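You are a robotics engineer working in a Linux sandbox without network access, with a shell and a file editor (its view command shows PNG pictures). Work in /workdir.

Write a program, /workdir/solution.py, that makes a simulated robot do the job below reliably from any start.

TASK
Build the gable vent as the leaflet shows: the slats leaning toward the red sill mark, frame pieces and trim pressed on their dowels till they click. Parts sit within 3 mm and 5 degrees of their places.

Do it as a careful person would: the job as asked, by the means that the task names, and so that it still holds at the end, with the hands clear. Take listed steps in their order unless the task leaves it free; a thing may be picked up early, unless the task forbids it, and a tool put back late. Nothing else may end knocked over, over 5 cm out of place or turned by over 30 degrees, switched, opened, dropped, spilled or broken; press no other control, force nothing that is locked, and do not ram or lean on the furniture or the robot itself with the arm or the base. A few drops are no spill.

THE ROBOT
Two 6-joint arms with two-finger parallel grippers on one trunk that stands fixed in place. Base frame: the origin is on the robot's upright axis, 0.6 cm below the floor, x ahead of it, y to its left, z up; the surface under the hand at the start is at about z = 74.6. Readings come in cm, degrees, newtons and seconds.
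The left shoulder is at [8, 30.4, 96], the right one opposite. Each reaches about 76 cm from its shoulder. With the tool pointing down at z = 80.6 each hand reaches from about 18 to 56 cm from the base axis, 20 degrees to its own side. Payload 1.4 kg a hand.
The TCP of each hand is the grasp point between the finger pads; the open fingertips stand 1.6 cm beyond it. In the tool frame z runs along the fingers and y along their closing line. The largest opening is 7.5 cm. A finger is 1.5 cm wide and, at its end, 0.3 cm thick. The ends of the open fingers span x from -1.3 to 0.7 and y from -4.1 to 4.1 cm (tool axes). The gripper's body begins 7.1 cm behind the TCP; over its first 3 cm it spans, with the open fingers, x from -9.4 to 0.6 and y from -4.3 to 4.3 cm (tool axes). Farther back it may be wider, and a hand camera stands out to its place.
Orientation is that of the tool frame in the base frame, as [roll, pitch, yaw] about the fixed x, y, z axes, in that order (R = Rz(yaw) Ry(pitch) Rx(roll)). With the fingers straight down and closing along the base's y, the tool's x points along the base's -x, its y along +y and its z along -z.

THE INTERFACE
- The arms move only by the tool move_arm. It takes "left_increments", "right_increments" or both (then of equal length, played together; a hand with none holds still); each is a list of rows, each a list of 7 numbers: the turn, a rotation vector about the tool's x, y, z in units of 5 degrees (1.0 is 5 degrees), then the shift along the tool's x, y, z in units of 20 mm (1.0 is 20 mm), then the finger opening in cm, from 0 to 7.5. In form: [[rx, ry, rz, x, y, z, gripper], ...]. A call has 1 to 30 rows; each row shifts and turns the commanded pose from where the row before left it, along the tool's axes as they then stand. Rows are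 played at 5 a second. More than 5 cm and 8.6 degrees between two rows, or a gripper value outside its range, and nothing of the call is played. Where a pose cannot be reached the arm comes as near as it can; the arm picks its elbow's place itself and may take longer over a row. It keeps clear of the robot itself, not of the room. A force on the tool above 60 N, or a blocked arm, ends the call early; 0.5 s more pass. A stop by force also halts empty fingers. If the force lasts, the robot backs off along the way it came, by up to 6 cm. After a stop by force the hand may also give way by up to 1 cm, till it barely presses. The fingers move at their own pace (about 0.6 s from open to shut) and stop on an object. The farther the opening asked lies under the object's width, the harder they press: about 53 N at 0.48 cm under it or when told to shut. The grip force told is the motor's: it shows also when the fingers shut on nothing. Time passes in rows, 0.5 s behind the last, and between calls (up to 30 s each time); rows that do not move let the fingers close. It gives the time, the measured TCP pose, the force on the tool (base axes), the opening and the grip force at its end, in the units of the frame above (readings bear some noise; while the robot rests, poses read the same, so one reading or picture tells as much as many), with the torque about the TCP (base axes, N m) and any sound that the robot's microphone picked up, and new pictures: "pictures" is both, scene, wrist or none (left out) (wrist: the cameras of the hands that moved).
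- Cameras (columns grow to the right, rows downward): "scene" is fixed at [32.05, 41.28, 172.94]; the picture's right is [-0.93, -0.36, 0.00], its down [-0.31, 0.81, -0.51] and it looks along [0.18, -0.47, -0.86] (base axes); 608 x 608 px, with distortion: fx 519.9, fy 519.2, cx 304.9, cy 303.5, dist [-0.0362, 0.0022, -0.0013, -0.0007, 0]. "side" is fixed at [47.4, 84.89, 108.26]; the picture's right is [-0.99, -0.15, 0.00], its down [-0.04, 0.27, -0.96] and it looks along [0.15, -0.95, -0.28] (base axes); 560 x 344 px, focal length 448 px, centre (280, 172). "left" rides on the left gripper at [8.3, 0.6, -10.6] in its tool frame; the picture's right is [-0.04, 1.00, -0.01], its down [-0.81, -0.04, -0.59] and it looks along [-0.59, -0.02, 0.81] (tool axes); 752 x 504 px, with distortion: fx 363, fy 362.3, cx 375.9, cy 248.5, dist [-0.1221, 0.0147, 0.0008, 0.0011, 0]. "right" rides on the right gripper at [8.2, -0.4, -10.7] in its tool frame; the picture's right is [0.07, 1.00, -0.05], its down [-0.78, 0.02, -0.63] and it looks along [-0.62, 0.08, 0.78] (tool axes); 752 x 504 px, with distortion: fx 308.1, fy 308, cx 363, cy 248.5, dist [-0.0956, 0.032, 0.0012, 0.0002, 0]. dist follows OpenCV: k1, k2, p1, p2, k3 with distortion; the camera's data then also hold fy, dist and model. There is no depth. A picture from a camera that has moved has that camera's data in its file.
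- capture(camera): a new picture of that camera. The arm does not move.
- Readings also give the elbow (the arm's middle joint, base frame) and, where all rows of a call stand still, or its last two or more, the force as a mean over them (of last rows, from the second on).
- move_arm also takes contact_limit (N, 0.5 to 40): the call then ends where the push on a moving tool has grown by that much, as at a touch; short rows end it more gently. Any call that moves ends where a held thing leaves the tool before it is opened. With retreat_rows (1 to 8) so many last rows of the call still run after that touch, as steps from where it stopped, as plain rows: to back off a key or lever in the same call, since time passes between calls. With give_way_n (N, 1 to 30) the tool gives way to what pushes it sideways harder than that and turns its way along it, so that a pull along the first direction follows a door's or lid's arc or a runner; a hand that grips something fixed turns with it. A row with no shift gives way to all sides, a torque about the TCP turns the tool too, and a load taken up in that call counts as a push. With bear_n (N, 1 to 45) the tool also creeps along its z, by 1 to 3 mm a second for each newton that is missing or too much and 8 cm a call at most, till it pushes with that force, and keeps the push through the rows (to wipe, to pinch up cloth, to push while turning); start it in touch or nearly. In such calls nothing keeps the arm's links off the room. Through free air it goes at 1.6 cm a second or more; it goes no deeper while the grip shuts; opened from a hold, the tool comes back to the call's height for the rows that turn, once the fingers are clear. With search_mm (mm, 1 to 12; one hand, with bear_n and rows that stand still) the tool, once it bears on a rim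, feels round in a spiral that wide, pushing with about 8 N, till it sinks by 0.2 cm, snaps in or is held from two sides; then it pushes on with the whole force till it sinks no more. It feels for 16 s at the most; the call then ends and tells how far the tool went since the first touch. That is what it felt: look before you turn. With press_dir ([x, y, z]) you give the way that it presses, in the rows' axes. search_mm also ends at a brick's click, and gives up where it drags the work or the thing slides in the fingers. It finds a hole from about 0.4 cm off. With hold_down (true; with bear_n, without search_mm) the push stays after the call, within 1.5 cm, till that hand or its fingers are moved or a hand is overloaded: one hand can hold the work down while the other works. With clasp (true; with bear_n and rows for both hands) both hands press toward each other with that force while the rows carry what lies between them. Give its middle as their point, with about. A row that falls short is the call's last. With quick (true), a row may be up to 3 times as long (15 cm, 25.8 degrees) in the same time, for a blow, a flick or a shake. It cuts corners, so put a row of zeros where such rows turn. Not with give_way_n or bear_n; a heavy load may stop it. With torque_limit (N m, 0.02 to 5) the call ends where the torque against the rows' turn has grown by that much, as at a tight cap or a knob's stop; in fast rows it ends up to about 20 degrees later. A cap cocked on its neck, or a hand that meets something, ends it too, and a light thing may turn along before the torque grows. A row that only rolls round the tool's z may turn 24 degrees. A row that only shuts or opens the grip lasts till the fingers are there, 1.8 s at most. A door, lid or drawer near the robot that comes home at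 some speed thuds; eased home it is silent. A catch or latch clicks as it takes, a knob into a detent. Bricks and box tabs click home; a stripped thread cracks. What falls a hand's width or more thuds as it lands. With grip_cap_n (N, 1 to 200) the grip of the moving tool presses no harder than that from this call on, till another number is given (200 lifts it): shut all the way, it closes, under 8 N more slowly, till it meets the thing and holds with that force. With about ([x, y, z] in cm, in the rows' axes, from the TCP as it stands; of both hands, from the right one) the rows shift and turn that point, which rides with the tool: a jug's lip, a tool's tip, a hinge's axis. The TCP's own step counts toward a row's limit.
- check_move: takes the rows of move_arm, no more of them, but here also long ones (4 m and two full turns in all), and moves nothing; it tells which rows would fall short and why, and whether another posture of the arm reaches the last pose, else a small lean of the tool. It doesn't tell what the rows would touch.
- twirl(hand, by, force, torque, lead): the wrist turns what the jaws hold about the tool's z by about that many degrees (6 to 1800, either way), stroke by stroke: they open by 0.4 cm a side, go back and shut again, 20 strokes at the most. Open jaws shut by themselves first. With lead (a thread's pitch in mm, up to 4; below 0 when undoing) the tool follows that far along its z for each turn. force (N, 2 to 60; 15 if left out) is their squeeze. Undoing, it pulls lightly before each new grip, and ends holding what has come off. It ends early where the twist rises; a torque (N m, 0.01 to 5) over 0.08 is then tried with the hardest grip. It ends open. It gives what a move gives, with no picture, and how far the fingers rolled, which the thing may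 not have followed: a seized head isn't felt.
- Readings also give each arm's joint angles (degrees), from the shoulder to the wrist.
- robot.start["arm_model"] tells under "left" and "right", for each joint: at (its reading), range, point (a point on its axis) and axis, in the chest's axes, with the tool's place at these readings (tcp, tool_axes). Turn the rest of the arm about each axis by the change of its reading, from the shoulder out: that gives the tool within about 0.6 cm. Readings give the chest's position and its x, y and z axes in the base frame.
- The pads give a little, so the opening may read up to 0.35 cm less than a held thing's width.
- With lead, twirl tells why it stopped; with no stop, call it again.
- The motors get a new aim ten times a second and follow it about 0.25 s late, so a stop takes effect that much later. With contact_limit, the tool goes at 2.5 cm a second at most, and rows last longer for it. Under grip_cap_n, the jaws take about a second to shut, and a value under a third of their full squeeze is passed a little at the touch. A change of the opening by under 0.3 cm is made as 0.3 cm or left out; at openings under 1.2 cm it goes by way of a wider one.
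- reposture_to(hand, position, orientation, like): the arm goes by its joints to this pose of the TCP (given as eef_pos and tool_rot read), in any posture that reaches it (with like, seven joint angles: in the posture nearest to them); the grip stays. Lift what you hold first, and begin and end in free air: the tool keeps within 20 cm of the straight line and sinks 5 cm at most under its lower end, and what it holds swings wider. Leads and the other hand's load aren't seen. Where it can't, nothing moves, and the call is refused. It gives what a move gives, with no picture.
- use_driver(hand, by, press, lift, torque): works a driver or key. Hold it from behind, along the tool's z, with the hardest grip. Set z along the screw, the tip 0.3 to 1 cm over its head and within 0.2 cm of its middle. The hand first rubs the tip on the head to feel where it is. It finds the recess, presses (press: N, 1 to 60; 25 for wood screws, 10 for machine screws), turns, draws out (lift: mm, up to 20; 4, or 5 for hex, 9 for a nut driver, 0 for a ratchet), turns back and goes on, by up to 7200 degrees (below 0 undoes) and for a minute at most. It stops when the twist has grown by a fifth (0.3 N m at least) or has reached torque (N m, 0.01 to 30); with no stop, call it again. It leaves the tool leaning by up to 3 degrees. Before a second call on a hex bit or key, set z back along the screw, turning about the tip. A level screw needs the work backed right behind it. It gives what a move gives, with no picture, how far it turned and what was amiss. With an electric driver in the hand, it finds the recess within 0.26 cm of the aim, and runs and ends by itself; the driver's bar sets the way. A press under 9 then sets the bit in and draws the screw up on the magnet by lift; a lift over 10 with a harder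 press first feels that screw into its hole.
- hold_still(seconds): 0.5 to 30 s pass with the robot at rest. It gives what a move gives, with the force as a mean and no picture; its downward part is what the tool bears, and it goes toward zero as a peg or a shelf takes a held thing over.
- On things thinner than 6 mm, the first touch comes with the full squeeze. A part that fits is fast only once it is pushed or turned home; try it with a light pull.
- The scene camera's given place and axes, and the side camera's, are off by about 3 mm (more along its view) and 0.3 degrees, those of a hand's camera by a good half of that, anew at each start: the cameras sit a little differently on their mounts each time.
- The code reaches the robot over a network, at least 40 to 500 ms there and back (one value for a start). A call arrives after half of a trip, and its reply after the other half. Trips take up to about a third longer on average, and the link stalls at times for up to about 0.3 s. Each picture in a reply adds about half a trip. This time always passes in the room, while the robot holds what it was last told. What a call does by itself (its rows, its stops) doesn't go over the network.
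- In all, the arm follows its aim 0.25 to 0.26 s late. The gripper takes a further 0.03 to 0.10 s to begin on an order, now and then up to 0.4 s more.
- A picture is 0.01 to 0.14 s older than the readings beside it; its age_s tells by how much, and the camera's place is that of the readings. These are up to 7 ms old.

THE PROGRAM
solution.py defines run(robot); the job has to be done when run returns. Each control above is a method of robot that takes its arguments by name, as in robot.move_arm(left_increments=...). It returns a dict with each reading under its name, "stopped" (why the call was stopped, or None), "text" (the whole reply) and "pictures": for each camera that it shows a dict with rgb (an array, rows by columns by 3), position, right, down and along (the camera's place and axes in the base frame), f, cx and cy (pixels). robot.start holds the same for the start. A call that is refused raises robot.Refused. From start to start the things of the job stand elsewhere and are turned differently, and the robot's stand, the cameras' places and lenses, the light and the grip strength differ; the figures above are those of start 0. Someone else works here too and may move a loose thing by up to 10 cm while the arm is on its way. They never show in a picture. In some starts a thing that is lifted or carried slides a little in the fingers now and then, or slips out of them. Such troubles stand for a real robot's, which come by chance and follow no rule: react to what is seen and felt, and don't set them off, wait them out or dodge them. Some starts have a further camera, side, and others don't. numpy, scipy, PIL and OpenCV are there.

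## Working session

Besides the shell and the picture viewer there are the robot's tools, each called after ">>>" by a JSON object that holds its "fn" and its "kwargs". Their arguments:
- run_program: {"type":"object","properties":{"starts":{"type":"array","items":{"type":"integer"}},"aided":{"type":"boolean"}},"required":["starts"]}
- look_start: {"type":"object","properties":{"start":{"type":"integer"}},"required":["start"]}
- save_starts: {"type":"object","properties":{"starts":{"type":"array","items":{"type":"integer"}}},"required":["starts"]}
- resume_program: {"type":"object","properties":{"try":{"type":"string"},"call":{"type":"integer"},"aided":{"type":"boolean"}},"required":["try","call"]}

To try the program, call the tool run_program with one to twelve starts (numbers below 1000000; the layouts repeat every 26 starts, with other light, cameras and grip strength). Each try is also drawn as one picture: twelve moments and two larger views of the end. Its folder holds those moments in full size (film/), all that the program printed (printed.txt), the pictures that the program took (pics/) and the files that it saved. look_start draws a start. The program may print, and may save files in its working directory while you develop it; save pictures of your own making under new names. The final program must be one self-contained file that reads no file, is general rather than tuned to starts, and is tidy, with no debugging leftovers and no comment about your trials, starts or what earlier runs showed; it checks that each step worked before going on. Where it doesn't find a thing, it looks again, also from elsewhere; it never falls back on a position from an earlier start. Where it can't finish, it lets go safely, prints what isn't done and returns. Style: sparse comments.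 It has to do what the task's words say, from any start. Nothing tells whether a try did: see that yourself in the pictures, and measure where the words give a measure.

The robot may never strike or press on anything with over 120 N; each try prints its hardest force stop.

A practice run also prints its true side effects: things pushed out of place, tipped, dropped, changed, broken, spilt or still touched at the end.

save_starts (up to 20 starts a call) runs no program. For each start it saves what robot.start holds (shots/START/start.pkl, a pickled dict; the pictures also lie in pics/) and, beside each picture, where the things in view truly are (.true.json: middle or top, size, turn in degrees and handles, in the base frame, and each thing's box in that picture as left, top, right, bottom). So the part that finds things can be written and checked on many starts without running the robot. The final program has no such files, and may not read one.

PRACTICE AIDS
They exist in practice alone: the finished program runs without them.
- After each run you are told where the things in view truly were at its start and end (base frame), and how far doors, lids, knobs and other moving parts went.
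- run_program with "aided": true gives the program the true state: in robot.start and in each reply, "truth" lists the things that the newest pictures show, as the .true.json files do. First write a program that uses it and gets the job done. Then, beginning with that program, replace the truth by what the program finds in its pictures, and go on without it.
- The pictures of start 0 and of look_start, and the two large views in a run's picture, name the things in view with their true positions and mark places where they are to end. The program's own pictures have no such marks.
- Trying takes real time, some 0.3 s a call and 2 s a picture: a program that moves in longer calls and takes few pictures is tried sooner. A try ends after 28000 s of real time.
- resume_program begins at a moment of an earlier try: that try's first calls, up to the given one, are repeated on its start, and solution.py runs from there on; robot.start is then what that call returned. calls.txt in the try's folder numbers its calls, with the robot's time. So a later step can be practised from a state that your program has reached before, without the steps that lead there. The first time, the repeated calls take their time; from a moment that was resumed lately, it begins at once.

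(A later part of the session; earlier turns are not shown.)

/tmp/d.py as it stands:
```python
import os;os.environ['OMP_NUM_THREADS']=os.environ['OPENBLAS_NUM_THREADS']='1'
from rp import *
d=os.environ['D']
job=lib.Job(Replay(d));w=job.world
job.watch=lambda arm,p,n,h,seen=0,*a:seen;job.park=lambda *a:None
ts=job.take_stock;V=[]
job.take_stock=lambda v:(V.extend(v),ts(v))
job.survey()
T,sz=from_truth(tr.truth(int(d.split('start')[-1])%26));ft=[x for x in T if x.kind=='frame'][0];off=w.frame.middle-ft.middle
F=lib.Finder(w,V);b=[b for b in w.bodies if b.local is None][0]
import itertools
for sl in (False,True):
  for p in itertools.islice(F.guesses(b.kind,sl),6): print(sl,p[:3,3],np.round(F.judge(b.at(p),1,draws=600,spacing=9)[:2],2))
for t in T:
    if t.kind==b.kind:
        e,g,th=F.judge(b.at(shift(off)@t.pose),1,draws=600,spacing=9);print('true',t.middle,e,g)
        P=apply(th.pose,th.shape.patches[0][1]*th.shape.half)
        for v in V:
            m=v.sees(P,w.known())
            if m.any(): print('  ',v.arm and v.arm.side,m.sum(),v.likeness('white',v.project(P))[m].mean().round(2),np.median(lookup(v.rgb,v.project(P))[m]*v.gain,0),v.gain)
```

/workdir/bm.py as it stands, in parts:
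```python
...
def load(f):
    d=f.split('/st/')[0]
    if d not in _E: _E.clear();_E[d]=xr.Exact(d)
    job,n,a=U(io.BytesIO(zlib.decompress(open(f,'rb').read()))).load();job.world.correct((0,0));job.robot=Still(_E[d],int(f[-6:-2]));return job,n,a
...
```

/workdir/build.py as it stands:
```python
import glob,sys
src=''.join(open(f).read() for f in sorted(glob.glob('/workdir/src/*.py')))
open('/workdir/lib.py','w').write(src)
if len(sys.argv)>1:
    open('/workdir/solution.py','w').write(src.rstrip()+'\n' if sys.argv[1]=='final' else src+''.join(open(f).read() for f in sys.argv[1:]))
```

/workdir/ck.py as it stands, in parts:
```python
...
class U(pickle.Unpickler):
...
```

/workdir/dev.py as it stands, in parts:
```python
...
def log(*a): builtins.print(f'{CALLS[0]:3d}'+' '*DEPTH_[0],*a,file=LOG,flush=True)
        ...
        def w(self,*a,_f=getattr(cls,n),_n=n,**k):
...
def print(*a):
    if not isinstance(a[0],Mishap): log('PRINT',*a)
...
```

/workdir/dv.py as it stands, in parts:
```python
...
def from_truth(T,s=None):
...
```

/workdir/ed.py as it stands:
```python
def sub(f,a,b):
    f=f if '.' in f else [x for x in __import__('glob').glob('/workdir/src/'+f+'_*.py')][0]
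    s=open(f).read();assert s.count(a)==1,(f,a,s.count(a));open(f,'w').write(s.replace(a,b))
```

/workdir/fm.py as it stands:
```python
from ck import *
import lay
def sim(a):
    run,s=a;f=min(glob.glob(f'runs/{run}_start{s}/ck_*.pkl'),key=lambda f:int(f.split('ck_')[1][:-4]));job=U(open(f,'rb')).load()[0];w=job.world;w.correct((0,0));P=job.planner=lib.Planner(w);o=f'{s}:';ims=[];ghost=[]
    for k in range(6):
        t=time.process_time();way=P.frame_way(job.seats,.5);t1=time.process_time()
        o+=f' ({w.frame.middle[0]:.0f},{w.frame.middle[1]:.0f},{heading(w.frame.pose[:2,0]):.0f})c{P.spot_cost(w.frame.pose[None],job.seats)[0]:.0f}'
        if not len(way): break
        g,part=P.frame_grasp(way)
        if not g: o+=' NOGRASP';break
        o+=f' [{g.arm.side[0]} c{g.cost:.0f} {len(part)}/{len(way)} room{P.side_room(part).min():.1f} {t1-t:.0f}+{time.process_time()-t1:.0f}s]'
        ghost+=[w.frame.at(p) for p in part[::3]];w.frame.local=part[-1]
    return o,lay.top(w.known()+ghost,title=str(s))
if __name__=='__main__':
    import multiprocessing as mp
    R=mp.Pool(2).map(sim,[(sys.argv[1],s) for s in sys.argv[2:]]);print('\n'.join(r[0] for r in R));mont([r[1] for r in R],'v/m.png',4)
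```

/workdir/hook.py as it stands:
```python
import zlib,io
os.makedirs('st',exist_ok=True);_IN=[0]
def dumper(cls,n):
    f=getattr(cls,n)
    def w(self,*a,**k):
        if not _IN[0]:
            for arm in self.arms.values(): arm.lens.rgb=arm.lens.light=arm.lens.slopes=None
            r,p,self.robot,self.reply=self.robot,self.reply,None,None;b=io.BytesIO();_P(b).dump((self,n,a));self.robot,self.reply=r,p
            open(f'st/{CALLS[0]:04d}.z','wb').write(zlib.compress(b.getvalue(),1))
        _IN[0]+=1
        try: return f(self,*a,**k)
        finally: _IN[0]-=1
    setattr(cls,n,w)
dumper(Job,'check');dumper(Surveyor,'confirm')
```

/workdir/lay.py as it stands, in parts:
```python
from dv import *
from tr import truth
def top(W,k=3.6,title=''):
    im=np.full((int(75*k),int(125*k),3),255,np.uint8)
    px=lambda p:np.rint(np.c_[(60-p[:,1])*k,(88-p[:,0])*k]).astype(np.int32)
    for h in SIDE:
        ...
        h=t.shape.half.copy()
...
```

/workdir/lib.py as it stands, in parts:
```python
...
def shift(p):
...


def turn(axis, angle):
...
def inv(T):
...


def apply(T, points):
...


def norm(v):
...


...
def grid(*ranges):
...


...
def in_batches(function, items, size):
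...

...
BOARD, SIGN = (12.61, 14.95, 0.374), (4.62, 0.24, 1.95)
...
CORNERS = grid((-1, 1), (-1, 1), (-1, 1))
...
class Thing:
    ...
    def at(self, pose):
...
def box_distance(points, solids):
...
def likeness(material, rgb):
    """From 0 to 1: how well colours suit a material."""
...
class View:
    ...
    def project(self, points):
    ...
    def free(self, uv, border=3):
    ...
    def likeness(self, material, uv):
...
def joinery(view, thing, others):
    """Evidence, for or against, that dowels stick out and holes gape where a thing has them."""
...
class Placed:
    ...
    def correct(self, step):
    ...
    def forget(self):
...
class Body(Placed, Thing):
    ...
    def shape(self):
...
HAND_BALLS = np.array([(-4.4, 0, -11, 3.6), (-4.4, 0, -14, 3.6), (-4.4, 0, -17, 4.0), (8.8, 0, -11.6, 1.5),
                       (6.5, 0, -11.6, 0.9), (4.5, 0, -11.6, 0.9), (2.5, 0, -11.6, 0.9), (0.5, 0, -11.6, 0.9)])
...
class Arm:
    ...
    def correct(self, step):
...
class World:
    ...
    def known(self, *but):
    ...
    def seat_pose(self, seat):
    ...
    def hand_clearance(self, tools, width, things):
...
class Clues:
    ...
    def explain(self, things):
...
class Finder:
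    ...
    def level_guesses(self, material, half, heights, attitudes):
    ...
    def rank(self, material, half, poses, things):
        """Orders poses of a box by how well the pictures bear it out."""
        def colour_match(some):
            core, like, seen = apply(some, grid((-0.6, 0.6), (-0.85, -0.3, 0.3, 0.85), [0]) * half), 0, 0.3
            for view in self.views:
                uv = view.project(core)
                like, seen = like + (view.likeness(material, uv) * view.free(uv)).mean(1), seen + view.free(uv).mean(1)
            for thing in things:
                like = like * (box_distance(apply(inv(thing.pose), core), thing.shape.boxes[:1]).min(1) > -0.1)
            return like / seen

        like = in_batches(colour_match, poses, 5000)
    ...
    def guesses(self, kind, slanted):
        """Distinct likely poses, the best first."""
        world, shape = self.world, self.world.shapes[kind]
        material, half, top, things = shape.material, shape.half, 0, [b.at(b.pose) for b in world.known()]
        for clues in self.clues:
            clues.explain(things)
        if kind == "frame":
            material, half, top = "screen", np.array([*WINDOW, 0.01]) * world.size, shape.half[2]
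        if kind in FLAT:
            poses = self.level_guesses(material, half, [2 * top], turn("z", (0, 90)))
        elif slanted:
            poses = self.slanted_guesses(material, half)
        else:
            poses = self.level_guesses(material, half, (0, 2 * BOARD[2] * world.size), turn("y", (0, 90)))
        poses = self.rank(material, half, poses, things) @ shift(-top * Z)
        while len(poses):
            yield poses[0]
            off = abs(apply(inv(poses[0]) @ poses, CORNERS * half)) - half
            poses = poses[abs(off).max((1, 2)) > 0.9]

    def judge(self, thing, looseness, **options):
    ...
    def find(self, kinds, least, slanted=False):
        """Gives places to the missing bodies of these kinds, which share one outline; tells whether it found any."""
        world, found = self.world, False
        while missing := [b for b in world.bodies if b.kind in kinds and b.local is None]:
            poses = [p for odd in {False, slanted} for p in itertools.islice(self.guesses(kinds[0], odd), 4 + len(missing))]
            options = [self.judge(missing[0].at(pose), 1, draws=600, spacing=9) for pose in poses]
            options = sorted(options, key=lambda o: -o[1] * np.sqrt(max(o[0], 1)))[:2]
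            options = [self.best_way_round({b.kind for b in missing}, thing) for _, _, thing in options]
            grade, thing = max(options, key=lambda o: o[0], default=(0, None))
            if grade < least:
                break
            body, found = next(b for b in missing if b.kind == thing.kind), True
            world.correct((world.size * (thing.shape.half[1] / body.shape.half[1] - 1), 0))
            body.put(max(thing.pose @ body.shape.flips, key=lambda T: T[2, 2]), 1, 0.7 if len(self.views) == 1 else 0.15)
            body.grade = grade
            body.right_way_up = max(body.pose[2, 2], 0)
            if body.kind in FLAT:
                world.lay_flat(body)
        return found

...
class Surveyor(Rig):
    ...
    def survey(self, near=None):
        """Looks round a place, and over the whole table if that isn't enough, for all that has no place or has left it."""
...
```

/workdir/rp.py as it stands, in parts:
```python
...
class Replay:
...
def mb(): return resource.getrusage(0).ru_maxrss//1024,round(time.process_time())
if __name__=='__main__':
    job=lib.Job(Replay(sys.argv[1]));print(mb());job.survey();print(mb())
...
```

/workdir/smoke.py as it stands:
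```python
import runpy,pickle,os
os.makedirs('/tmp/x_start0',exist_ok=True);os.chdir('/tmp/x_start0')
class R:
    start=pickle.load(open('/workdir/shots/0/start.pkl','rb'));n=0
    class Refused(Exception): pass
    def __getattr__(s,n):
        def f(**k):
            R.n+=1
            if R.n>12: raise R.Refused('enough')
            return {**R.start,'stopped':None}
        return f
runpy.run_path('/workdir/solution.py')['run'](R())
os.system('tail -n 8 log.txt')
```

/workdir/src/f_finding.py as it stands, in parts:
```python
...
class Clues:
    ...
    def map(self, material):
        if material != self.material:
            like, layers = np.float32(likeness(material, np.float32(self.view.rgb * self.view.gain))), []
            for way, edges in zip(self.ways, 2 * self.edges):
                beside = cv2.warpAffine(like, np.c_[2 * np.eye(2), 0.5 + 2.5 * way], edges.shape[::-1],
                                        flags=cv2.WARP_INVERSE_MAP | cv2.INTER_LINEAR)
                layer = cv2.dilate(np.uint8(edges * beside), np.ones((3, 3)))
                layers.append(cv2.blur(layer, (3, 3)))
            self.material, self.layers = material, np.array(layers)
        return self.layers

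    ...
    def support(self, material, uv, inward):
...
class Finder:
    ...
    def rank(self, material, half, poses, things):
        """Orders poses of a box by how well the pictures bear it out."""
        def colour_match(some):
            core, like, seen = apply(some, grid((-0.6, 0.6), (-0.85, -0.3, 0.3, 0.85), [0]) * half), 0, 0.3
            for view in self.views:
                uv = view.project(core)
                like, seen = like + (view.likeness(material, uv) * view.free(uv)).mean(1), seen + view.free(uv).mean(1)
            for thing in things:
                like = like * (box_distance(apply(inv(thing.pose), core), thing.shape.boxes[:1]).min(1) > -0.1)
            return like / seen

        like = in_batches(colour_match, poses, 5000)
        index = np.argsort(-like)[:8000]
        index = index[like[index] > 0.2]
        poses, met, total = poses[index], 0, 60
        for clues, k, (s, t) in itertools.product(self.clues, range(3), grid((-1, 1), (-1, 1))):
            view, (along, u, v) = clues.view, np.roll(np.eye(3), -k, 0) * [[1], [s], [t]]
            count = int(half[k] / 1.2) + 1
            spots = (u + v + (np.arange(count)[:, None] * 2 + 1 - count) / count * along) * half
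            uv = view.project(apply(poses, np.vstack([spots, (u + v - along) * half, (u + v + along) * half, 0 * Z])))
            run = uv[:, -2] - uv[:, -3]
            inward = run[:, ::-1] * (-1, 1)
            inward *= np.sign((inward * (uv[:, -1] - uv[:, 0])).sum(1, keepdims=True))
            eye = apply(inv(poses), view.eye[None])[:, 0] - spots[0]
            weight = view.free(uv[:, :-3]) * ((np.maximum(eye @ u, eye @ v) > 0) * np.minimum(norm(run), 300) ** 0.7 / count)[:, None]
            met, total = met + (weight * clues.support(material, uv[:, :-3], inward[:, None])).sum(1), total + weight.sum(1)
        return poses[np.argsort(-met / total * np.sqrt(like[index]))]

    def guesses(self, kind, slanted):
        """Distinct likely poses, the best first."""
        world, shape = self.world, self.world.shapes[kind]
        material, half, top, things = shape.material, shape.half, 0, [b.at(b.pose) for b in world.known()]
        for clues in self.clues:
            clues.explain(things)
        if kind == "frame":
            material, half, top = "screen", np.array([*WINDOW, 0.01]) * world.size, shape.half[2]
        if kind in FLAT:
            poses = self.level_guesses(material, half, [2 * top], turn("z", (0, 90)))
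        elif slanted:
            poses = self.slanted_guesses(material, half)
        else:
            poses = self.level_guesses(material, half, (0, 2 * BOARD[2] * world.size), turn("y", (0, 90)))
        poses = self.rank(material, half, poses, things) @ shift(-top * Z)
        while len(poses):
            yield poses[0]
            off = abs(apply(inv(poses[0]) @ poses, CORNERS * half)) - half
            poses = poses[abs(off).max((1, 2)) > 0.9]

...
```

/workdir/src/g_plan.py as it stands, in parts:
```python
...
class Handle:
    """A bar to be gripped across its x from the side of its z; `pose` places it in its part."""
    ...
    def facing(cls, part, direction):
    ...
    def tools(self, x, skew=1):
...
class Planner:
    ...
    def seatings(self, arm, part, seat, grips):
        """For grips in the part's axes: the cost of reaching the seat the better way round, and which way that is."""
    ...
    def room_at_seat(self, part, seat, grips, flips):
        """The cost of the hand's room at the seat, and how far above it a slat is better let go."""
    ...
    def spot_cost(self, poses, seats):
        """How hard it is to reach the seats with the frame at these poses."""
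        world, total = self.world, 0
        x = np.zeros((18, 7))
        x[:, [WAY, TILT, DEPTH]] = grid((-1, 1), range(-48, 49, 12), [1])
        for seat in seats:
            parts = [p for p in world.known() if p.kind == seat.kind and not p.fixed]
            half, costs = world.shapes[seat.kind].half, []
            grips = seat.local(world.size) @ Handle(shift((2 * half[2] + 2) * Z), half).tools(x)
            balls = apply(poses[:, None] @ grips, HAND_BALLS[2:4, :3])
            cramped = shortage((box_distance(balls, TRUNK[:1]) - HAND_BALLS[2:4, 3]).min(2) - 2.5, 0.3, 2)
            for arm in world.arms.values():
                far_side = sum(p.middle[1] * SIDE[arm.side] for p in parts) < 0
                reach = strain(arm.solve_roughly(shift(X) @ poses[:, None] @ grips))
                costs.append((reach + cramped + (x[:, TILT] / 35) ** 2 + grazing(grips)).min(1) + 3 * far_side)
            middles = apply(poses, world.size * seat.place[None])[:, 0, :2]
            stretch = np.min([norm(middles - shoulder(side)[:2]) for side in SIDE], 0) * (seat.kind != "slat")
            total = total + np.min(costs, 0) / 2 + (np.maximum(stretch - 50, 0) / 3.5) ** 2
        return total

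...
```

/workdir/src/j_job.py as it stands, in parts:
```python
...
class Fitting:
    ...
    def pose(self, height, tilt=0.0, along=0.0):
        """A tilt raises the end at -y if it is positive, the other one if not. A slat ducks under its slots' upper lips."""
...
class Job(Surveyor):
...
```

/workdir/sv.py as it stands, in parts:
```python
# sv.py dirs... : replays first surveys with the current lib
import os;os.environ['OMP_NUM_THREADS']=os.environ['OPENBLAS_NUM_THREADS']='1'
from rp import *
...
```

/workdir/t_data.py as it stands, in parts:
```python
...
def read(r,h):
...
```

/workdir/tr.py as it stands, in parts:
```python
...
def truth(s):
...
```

```bash
cd /workdir && cat ck.py; python3 - <<'E'
from ck import *
job=U(open('runs/027_start16/ck_611.pkl','rb')).load()[0];w=job.world;w.correct((0,0));P=lib.Planner(w)
seat=job.seats[8];part=[p for p in w.known() if p.kind=='slat' and not p.fixed][0];h=lib.Handle.facing(part,Z)
x=np.zeros((18,7));x[:,[0,2,3]]=grid((-1,1),range(-48,49,12),[1]);g=h.tools(x,0)
for arm in w.arms.values():
    c,f=P.seatings(arm,part,seat,g);r,hh=P.room_at_seat(part,seat,g,f);print(arm.side,c.round(0),r.round(0),hh,sep='\n')
for up in (0,1,2,3):
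  t=w.seat_pose(seat)@shift(up*Z)@g
  print(up,w.hand_clearance(t,1.4,w.known(part))[:9,0],w.hand_clearance(t,1.4,w.known(part))[:9,1:].min(1))
print(apply(t,lib.HAND_BALLS[2:4,:3])[4],w.table)
E
sed -i 's/^job.take_stock=.*/def once(v): V.extend(v);ts(v);raise StopIteration\njob.take_stock=once/; s/^job.survey()/try: job.survey()\nexcept StopIteration: pass/' /tmp/d.py; (D=runs/027_start3 python3 - < /tmp/d.py > /tmp/o3 2>&1 &  D=runs/027_start16 python3 - < /tmp/d.py > /tmp/o24 2>&1; wait); cat /tmp/o3 /tmp/o24 | grep -v "^  "
```

```text
from dv import *
import lib,sys
class U(pickle.Unpickler):
    def persistent_load(s,n): return getattr(lib,n)
def ck(run,s,n=None):
    fs=sorted(glob.glob(f'runs/{run}_start{s}/ck_*.pkl'),key=lambda f:(f[:9],-int(f.split('ck_')[1][:-4])))
    return U(open(f'runs/{run}_start{s}/ck_{n}.pkl' if n else fs[-1],'rb')).load()[0]
left
[ 8.  4.  2.  1.  1.  1. 53. 53. 52. 52. 53. 53.  1.  1.  1.  2.  4.  8.]
[ 72.  71.  68.  63.  61.  60.  61.  68. 147. 147.  68.  61.  60.  61.  63.  68.  71.  72.]
[3.  3.  3.  3.  2.4 3.  3.  3.  1.2 1.2 3.  3.  3.  2.4 3.  3.  3.  3. ]
right
[53. 48.  3.  1.  1.  1.  1.  2.  3.  3.  2.  1.  1.  1.  1.  3. 48. 53.]
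[ 72.  72.  70.  65.  62.  62.  64.  68. 147. 147.  68.  64.  62.  62.  65.  70.  72.  72.]
[3.  3.  3.  2.4 2.4 3.  3.  3.  1.2 1.2 3.  3.  3.  2.4 2.4 3.  3.  3. ]
0 [-2.7  -2.23 -2.14 -2.08 -1.95 -2.18 -2.09 -0.58  0.19] [-0.56 -0.28 -0.27 -0.32 -0.16 -0.32 -0.53 -0.91 -1.32]
1 [-2.62 -2.21 -2.01 -1.92 -1.99 -1.82 -2.27 -1.15  0.08] [-0.34 -0.06 -0.17 -0.12  0.02 -0.16 -0.31 -0.4  -0.9 ]
2 [-2.89 -2.77 -2.33 -1.93 -1.72 -1.95 -2.16 -1.71  0.21] [-0.06 -0.09 -0.   -0.01 -0.03 -0.04 -0.06 -0.2  -0.48]
3 [-3.46 -3.34 -2.9  -2.18 -1.95 -1.77 -1.79 -2.1  -0.36] [ 0.31  0.4   0.5   0.61  0.72  0.64  0.56  0.35 -0.17]
[[ 15.45 -14.93  96.18]
 [ 18.22  -1.66  91.76]] 73.53720791399051
False [ 81.58 -28.89  74.6 ] [30.21  0.4 ]
False [ 81.26 -27.64  74.6 ] [0.34 0.3 ]
False [ 81.84 -26.71  74.6 ] [-22.85   0.23]
False [ 80.63 -29.04  75.34] [27.45  0.39]
False [ 80.9  -26.64  75.34] [-25.35   0.22]
False [81.78  0.77 74.6 ] [2.69 0.31]
True [ 77.62 -28.01  77.04] [-10.21   0.25]
True [ 77.34 -28.54  77.29] [-28.68   0.16]
True [ 78.34 -28.13  76.29] [13.6   0.36]
True [ 78.83 -28.13  76.44] [0.96 0.3 ]
True [ 78.05 -28.83  77.29] [24.4  0.4]
True [ 77.64 -28.59  77.71] [-12.56   0.25]
true [ 36.3 -53.5  75.6] 41.01200978780539 0.8063211084914246
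true [ 54.  -50.3  75.6] -6.436513112746197 0.2659443750648349
False [ 75.29 -22.51  74.29] [8.37 0.32]
False [ 74.4  -22.12  75.07] [-0.08  0.3 ]
False [ 74.36 -20.32  75.07] [-38.55   0.21]
False [ 75.26 -20.11  74.29] [-78.31   0.11]
False [ 74.01 -19.01  75.07] [-49.49   0.18]
False [ 74.92 -18.99  74.29] [-60.91   0.15]
True [ 77.2  -27.33  80.13] [36.13  0.41]
True [ 76.86 -27.59  80.47] [37.64  0.41]
True [ 78.86 -27.58  79.2 ] [-5.37  0.28]
True [ 77.24 -27.12  79.94] [21.69  0.36]
True [ 77.81 -28.3   79.41] [-37.71   0.19]
True [ 78.67 -28.09  79.47] [8.28 0.33]
true [ 31.  -49.6  75. ] 81.46293653128195 0.8028576329091478
true [ 54.2 -54.5  74.9] -10.875693433304056 0.21569229896663522
```

```bash
cd /workdir && cat > /tmp/e.py <<'E'
from ed import sub
sub('g','HAND_BALLS[2:4, :3]','HAND_BALLS[:4, :3]')
sub('g','HAND_BALLS[2:4, 3]','HAND_BALLS[:4, 3]')
sub('f','''        def colour_match(some):
            core, like, seen = apply(some, grid((-0.6, 0.6), (-0.85, -0.3, 0.3, 0.85), [0]) * half), 0, 0.3
            for view in self.views:
                uv = view.project(core)
                like, seen = like + (view.likeness(material, uv) * view.free(uv)).mean(1), seen + view.free(uv).mean(1)
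            for thing in things:
                like = like * (box_distance(apply(inv(thing.pose), core), thing.shape.boxes[:1]).min(1) > -0.1)
            return like / seen
''','''        def share(points):
            like, seen = 0, 0.3
            for view in self.views:
                uv = view.project(points)
                like, seen = like + (view.likeness(material, uv) * view.free(uv)).mean(1), seen + view.free(uv).mean(1)
            return like / seen

        def colour_match(some):
            core = apply(some, grid((-0.6, 0.6), (-0.85, -0.3, 0.3, 0.85), [0]) * half)
            like = share(core)
            if material == "white":  # unlike a piece of the leaflet, a trim has no white all round it
                like = like * (1 - share(apply(some, grid((-1, 1), (-1, -0.3, 0.3, 1), [0]) * (half + 1.5)))) ** 2
            for thing in things:
                like = like * (box_distance(apply(inv(thing.pose), core), thing.shape.boxes[:1]).min(1) > -0.1)
            return like
''')
sub('f','''        while len(poses):
            yield poses[0]
            off = abs(apply(inv(poses[0]) @ poses, CORNERS * half)) - half
            poses = poses[abs(off).max((1, 2)) > 0.9]
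''','''        for distance in (0.9, 0.9, 0.9, 0.9, 5, 0.9, 5, 0):
            if len(poses):
                yield poses[0]
                off = abs(apply(inv(poses[0]) @ poses, CORNERS * half)) - half
                poses = poses[abs(off).max((1, 2)) > distance]
''')
sub('f','itertools.islice(self.guesses(kinds[0], odd), 4 + len(missing))','self.guesses(kinds[0], odd)')
E
python3 - < /tmp/e.py; python3 build.py; time python3 fm.py 027 3 4 12 16 21; time python3 sv.py runs/027_start{3,16,24,21,12,6}
```

```text
3: (52,-12,-169)c80 [r c5 20/20 room0.5 1+3s] (42,-10,-27)c11
4: (65,-4,174)c252 [r c18 28/37 room-1.0 1+4s] (36,-3,-66)c12
12: (57,1,-81)c136 [r c5 15/15 room-1.0 1+3s] (37,1,-13)c8
16: (51,-12,-110)c31 [r c5 6/6 room2.9 1+3s] (41,-11,-103)c11
21: (57,0,-90)c143 [l c6 8/8 room1.3 1+3s] (43,1,-67)c15
027_start3 fr77 bo64 bo46 le82<1.30,+0.5> ri83<1.50,+0.4> ra85 ra85 sl83 sl81 sl80 sl82 sl81 [long trim NONE] [long trim NONE] sh81 sh73
027_start16 fr71 bo53 bo51 le65 ri65 ra79 ra65<1.50,+0.6> sl83 sl78 sl77 sl78 sl74 lo85 [long trim NONE] sh78 [short trim NONE]
027_start24 fr72 bo49 bo51 le67 ri69 ra74<1.50,+0.5> ra81 sl81 sl80 sl79 sl79 sl77 lo80 lo80 sh77 sh69
027_start21 fr80 bo47 bo46 le80 ri62 ra84 ra81<1.30,+0.5> sl84 sl84 sl85 sl84 sl79 lo83 [long trim NONE] sh85 sh79
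027_start12 fr78 bo45 bo45 le71 ri65 ra73<F1.77,+0.6> ra76<F2.06,+0.5> sl79 sl76 sl69 sl64 sl60 lo78 [long trim NONE] sh83 [short trim NONE]
027_start6 fr71 bo54 bo47 le75 ri76 ra85 ra83 sl79 sl80 sl76 sl76 sl75 lo87 lo79 sh82 sh79
real	0m14.196s
user	0m23.598s
sys	0m0.952s

real	4m21.008s
user	8m11.189s
sys	0m0.705s
```

```bash
cd /workdir && cat > /tmp/e.py <<'E'
from ed import sub
sub('f','''        def share(points):
            like, seen = 0, 0.3
            for view in self.views:
                uv = view.project(points)
                like, seen = like + (view.likeness(material, uv) * view.free(uv)).mean(1), seen + view.free(uv).mean(1)
            return like / seen

        def colour_match(some):
            core = apply(some, grid((-0.6, 0.6), (-0.85, -0.3, 0.3, 0.85), [0]) * half)
            like = share(core)
            if material == "white":  # unlike a piece of the leaflet, a trim has no white all round it
                like = like * (1 - share(apply(some, grid((-1, 1), (-1, -0.3, 0.3, 1), [0]) * (half + 1.5)))) ** 2
            for thing in things:
                like = like * (box_distance(apply(inv(thing.pose), core), thing.shape.boxes[:1]).min(1) > -0.1)
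            return like
''','''        def colour_match(some):
            core, like, seen = apply(some, grid((-0.6, 0.6), (-0.85, -0.3, 0.3, 0.85), [0]) * half), 0, 0.3
            for view in self.views:
                uv = view.project(core)
                like, seen = like + (view.likeness(material, uv) * view.free(uv)).mean(1), seen + view.free(uv).mean(1)
            for thing in things:
                like = like * (box_distance(apply(inv(thing.pose), core), thing.shape.boxes[:1]).min(1) > -0.1)
            return like / seen
''')
E
python3 - < /tmp/e.py; python3 build.py; cat > svc.py <<'E'
# svc.py dirs: caches (job, views) just before the first take_stock
import os;os.environ['OMP_NUM_THREADS']=os.environ['OPENBLAS_NUM_THREADS']='1'
from rp import *
import multiprocessing as mp
cv2.setNumThreads(1)
def one(d):
    job=lib.Job(Replay(d));w=job.world
    job.watch=lambda arm,p,n,h,seen=0,*a:seen;job.park=lambda *a:None
    ts=job.take_stock
    def once(v):
        ts(v);del job.watch,job.park,job.take_stock;job.robot=job.reply=None;pickle.dump((job,v),open(f'/tmp/sv_{d[5:]}.pkl','wb'));raise StopIteration
    job.take_stock=once
    try: job.survey()
    except StopIteration: return d+' '+' '.join(b.kind for b in w.bodies if b.local is None)
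    except Exception as e: return d+repr(e)
if __name__=='__main__':
    with mp.Pool(2) as p:
        for r in p.imap(one,sys.argv[1:]): print(r,flush=True)
E
python3 svc.py runs/027_start{3,16,24,12}; cat > /tmp/d.py <<'E'
from rp import *
for s in (3,16,24,12):
    job,V=pickle.load(open(f'/tmp/sv_027_start{s}.pkl','rb'));w=job.world
    T,sz=from_truth(tr.truth(s));ft=[x for x in T if x.kind=='frame'][0];off=w.frame.middle-ft.middle
    for b in w.parts:
        if b.kind=='short trim': b.forget()
    F=lib.Finder(w,V);half=w.shapes['short trim'].half;things=[b.at(b.pose) for b in w.known()]
    for c in F.clues: c.explain(things)
    poses=F.level_guesses('white',half,(0,2*BOARD[2]*w.size),turn('y',(0,90)))
    ib=lib.in_batches;L=[]
    lib.in_batches=lambda *a:L.append(ib(*a)) or L[-1]
    t0=time.time();R=F.rank('white',half,poses,things);lib.in_batches=ib;like=L[0]
    print(s,len(poses),(like>.2).sum(),(like>.6).sum(),time.time()-t0)
    for t in T:
        if t.kind=='short trim':
            near=lambda P:(norm(P[:,:3,3]-t.middle-off)<.6)&(abs(P[:,:3,1]@t.pose[:3,1])>.99)&(P[:,2,2]>.9)
            print('  ',near(poses).sum(),like[near(poses)].max(initial=0).round(2),np.flatnonzero(near(R))[:3])
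E
python3 - < /tmp/d.py
```

```text
runs/027_start3 short trim
runs/027_start16 short trim
runs/027_start24 
runs/027_start12 
3 22757 20453 15477 1.7204787731170654
   20 0.86 [184 224]
   31 0.86 [1 4 8]
16 34273 33098 30146 1.9462649822235107
   19 0.91 []
   31 0.93 []
24 17134 15656 8603 1.5612382888793945
   21 0.84 [83 92 94]
   23 0.93 [0 1 2]
12 28441 25728 20614 1.8534541130065918
   48 0.92 [ 2 14 15]
   58 0.92 [0 1 3]
```

```bash
cd /workdir && cat > /tmp/e.py <<'E'
from ed import sub
s=open('src/f_finding.py').read()
a=s.index('        like = in_batches(colour_match, poses, 5000)');b=s.index('    def guesses(self')
s=s[:a]+'''        def edge_match(some):
            met, total = 0, 60
            for clues, k, (s, t) in itertools.product(self.clues, range(3), grid((-1, 1), (-1, 1))):
                view, (along, u, v) = clues.view, np.roll(np.eye(3), -k, 0) * [[1], [s], [t]]
                count = int(half[k] / 1.2) + 1
                spots = (u + v + (np.arange(count)[:, None] * 2 + 1 - count) / count * along) * half
                uv = view.project(apply(some, np.vstack([spots, (u + v - along) * half, (u + v + along) * half, 0 * Z])))
                run = uv[:, -2] - uv[:, -3]
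                inward = run[:, ::-1] * (-1, 1)
                inward *= np.sign((inward * (uv[:, -1] - uv[:, 0])).sum(1, keepdims=True))
                eye = apply(inv(some), view.eye[None])[:, 0] - spots[0]
                weight = (np.maximum(eye @ u, eye @ v) > 0) * np.minimum(norm(run), 300) ** 0.7 / count
                weight = view.free(uv[:, :-3]) * weight[:, None]
                met = met + (weight * clues.support(material, uv[:, :-3], inward[:, None])).sum(1)
                total = total + weight.sum(1)
            return met / total

        like = in_batches(colour_match, poses, 5000)
        index = np.argsort(-like)[:min((like > 0.2).sum(), 40000)]
        return poses[index[np.argsort(-in_batches(edge_match, poses[index], 5000) * np.sqrt(like[index]))]]

'''+s[b:]
open('src/f_finding.py','w').write(s)
sub('f','''                beside = cv2.warpAffine(like, np.c_[2 * np.eye(2), 0.5 + 2.5 * way], edges.shape[::-1],
                                        flags=cv2.WARP_INVERSE_MAP | cv2.INTER_LINEAR)
                layer = cv2.dilate(np.uint8(edges * beside), np.ones((3, 3)))
''','''                inner, outer = (cv2.warpAffine(like, np.c_[2 * np.eye(2), 0.5 + step * way], edges.shape[::-1],
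                                               flags=cv2.WARP_INVERSE_MAP | cv2.INTER_LINEAR) for step in (2.5, -4))
                # Lines that are printed on the leaflet have white on both sides.
                layer = cv2.dilate(np.uint8(edges * inner * (1 - KK * outer * (material == "white"))), np.ones((3, 3)))
''')
sub('f','(0.9, 0.9, 0.9, 0.9, 5, 0.9, 5, 0)','[0.9] * 3 + [6] * 7')
E
python3 - < /tmp/e.py; python3 build.py; cat > /tmp/d.py <<'E'
import os;os.environ['OMP_NUM_THREADS']=os.environ['OPENBLAS_NUM_THREADS']='1'
from rp import *
lib.KK=float(os.environ['K'])
for s in (3,16,24,12):
    job,V=pickle.load(open(f'/tmp/sv_027_start{s}.pkl','rb'));w=job.world
    T,sz=from_truth(tr.truth(s));ft=[x for x in T if x.kind=='frame'][0];off=w.frame.middle-ft.middle
    F=lib.Finder(w,V);o=f'{lib.KK} {s}:'
    for kind in ('short trim','long trim'):
      for b in w.parts:
        if b.kind==kind: b.forget()
      half=w.shapes[kind].half;things=[b.at(b.pose) for b in w.known()]
      for c in F.clues: c.explain(things)
      poses=F.level_guesses('white',half,(0,2*BOARD[2]*w.size),turn('y',(0,90)))
      t0=time.time();R=F.rank('white',half,poses,things);o+=f' | {time.time()-t0:.0f}s leaflet first at {np.flatnonzero((R[:,0,3]>71)&(R[:,1,3]<15)&(R[:,1,3]>-35))[:1]}'
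      for t in T:
        if t.kind==kind:
            near=lambda P:(norm(P[:,:3,3]-t.middle-off)<.8)&(abs(P[:,:3,1]@t.pose[:3,1])>.99)&(P[:,2,2]>.9)
            o+=f' {np.flatnonzero(near(R))[:1]}'
    print(o)
E
(K=0 python3 - < /tmp/d.py & K=0.8 python3 - < /tmp/d.py; wait) | sort
```

```text
0.0 12: | 4s leaflet first at [255] [29] [0] | 7s leaflet first at [1937] [36] [0]
0.0 16: | 6s leaflet first at [77] [0] [9] | 8s leaflet first at [514] [3] [0]
0.0 24: | 3s leaflet first at [157] [78] [0] | 6s leaflet first at [3553] [36] [0]
0.0 3: | 4s leaflet first at [0] [107] [1] | 5s leaflet first at [555] [73] [0]
0.8 12: | 4s leaflet first at [568] [245] [0] | 7s leaflet first at [3790] [425] [0]
0.8 16: | 5s leaflet first at [52] [0] [6] | 7s leaflet first at [2037] [41] [0]
0.8 24: | 3s leaflet first at [248] [95] [0] | 6s leaflet first at [3179] [425] [0]
0.8 3: | 4s leaflet first at [325] [35] [0] | 5s leaflet first at [2292] [70] [0]
```

```bash
cd /workdir && grep -n "KK" src/*.py; sed -i 's/(1 - KK \* outer/(1 - 0.7 * outer/' src/f_finding.py && python3 build.py && time timeout 560 python3 sv.py runs/027_start{3,16,24,21,12,6}
```

```text
src/f_finding.py:36:                layer = cv2.dilate(np.uint8(edges * inner * (1 - KK * outer * (material == "white"))), np.ones((3, 3)))
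027_start3 fr77 bo64 bo46 le82<1.30,+0.5> ri83<1.50,+0.4> ra84 ra85 sl83 sl81 sl80 sl82 sl81 lo86 lo86 sh81 sh74
027_start16 fr71 bo53 bo51 le65 ri65 ra79 ra65<1.50,+0.6> sl83 sl78 sl77 sl77 sl74 lo85 lo74 sh78 sh78
027_start24 fr72 bo49 bo51 le67 ri69 ra74<1.50,+0.5> ra81 sl81 sl80 sl79 sl79 sl77 lo81 lo79 sh77 sh71
027_start21 fr80 bo47 bo46 le80 ri72 ra84 ra81<1.29,+0.5> sl84 sl84 sl85 sl84 sl79 lo85 lo84 sh85 sh79
027_start12 fr78 bo45 bo45 le71 ri65 ra73<F1.77,+0.6> ra75<F2.06,+0.5> sl79 sl76 sl69 sl64 sl60 lo84 lo78 sh81 sh80
027_start6 fr71 bo54 bo47 le75 ri76 ra85 ra83 sl79 sl80 sl76 sl76 sl75 lo87 lo79 sh82 sh79
real	5m21.612s
user	10m9.372s
sys	0m2.142s
```

```bash
cd /workdir && cat > lb <<'E'
#!/bin/bash
# brief log of the newest run: seats, mishaps
n=${1:-$(ls /workdir/runs | tail -1 | cut -c1-3)}
for d in /workdir/runs/${n}_start${2:-*}; do python3 - $d ${3:-9} <<'P'
import sys,re
o='== '+sys.argv[1].split('/')[-1];n=0;lim=int(sys.argv[2])
for l in open(sys.argv[1]+'/log.txt'):
    w=l.split()
    if len(w)<2: continue
    if w[1]=='CHECKPOINT': o+=f' {w[0]}:'+''.join(x[:2] for x in w[2:])
    elif w[1]=='FRAME': o+='('+w[2]+')'
    elif w[1]=='offs': o+='.'
    elif w[1]=='close_on': o+='<'+l.split('G(')[1][0]+l.split(' c')[-1].split('.')[0]
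    elif w[1]=='press': o+='p'
    elif w[1]=='TRACE': o+='T' if w[2]=='True' else 't'
    elif w[1]=='found': o+='f'
    elif w[1]=='set_down': o+='v'
    elif w[1]=='END': o+=f' END{w[0]}'
    elif 'heard' in l: o+='!' if 'snap' in l else '['+l.split(':',1)[1].strip()+']'
    elif w[1]=='!!' and ('out of reach' in l or 'stop' in l): pass
    elif w[1] in('MISHAP','PRINT','CRASH','!!') or not w[0].isdigit() or 'NONE' in l:
        n+=1;o+=' BUILT' if 'is built' in l else '\n  '+' '.join(w).replace('MISHAP ','')[-150:]+' |' if n<lim or w[1]!='MISHAP' else 'M'
print(o)
P
done
E
python3 build.py dev.py hook.py && python3 smoke.py
```

```text
  6  see s fr72/147 
  9  see l fr62/101 
 12 PRINT Stopping: enough
 12 give_up 
 12  PRINT enough
 12  PRINT enough
 12 PRINT Not done: left jamb, right jamb, head rail, sill rail, slat 5, slat 4, slat 3, slat 2, slat 1, left trim, right trim, head trim, sill trim
 12 END 1s 2cpu MB 150
```

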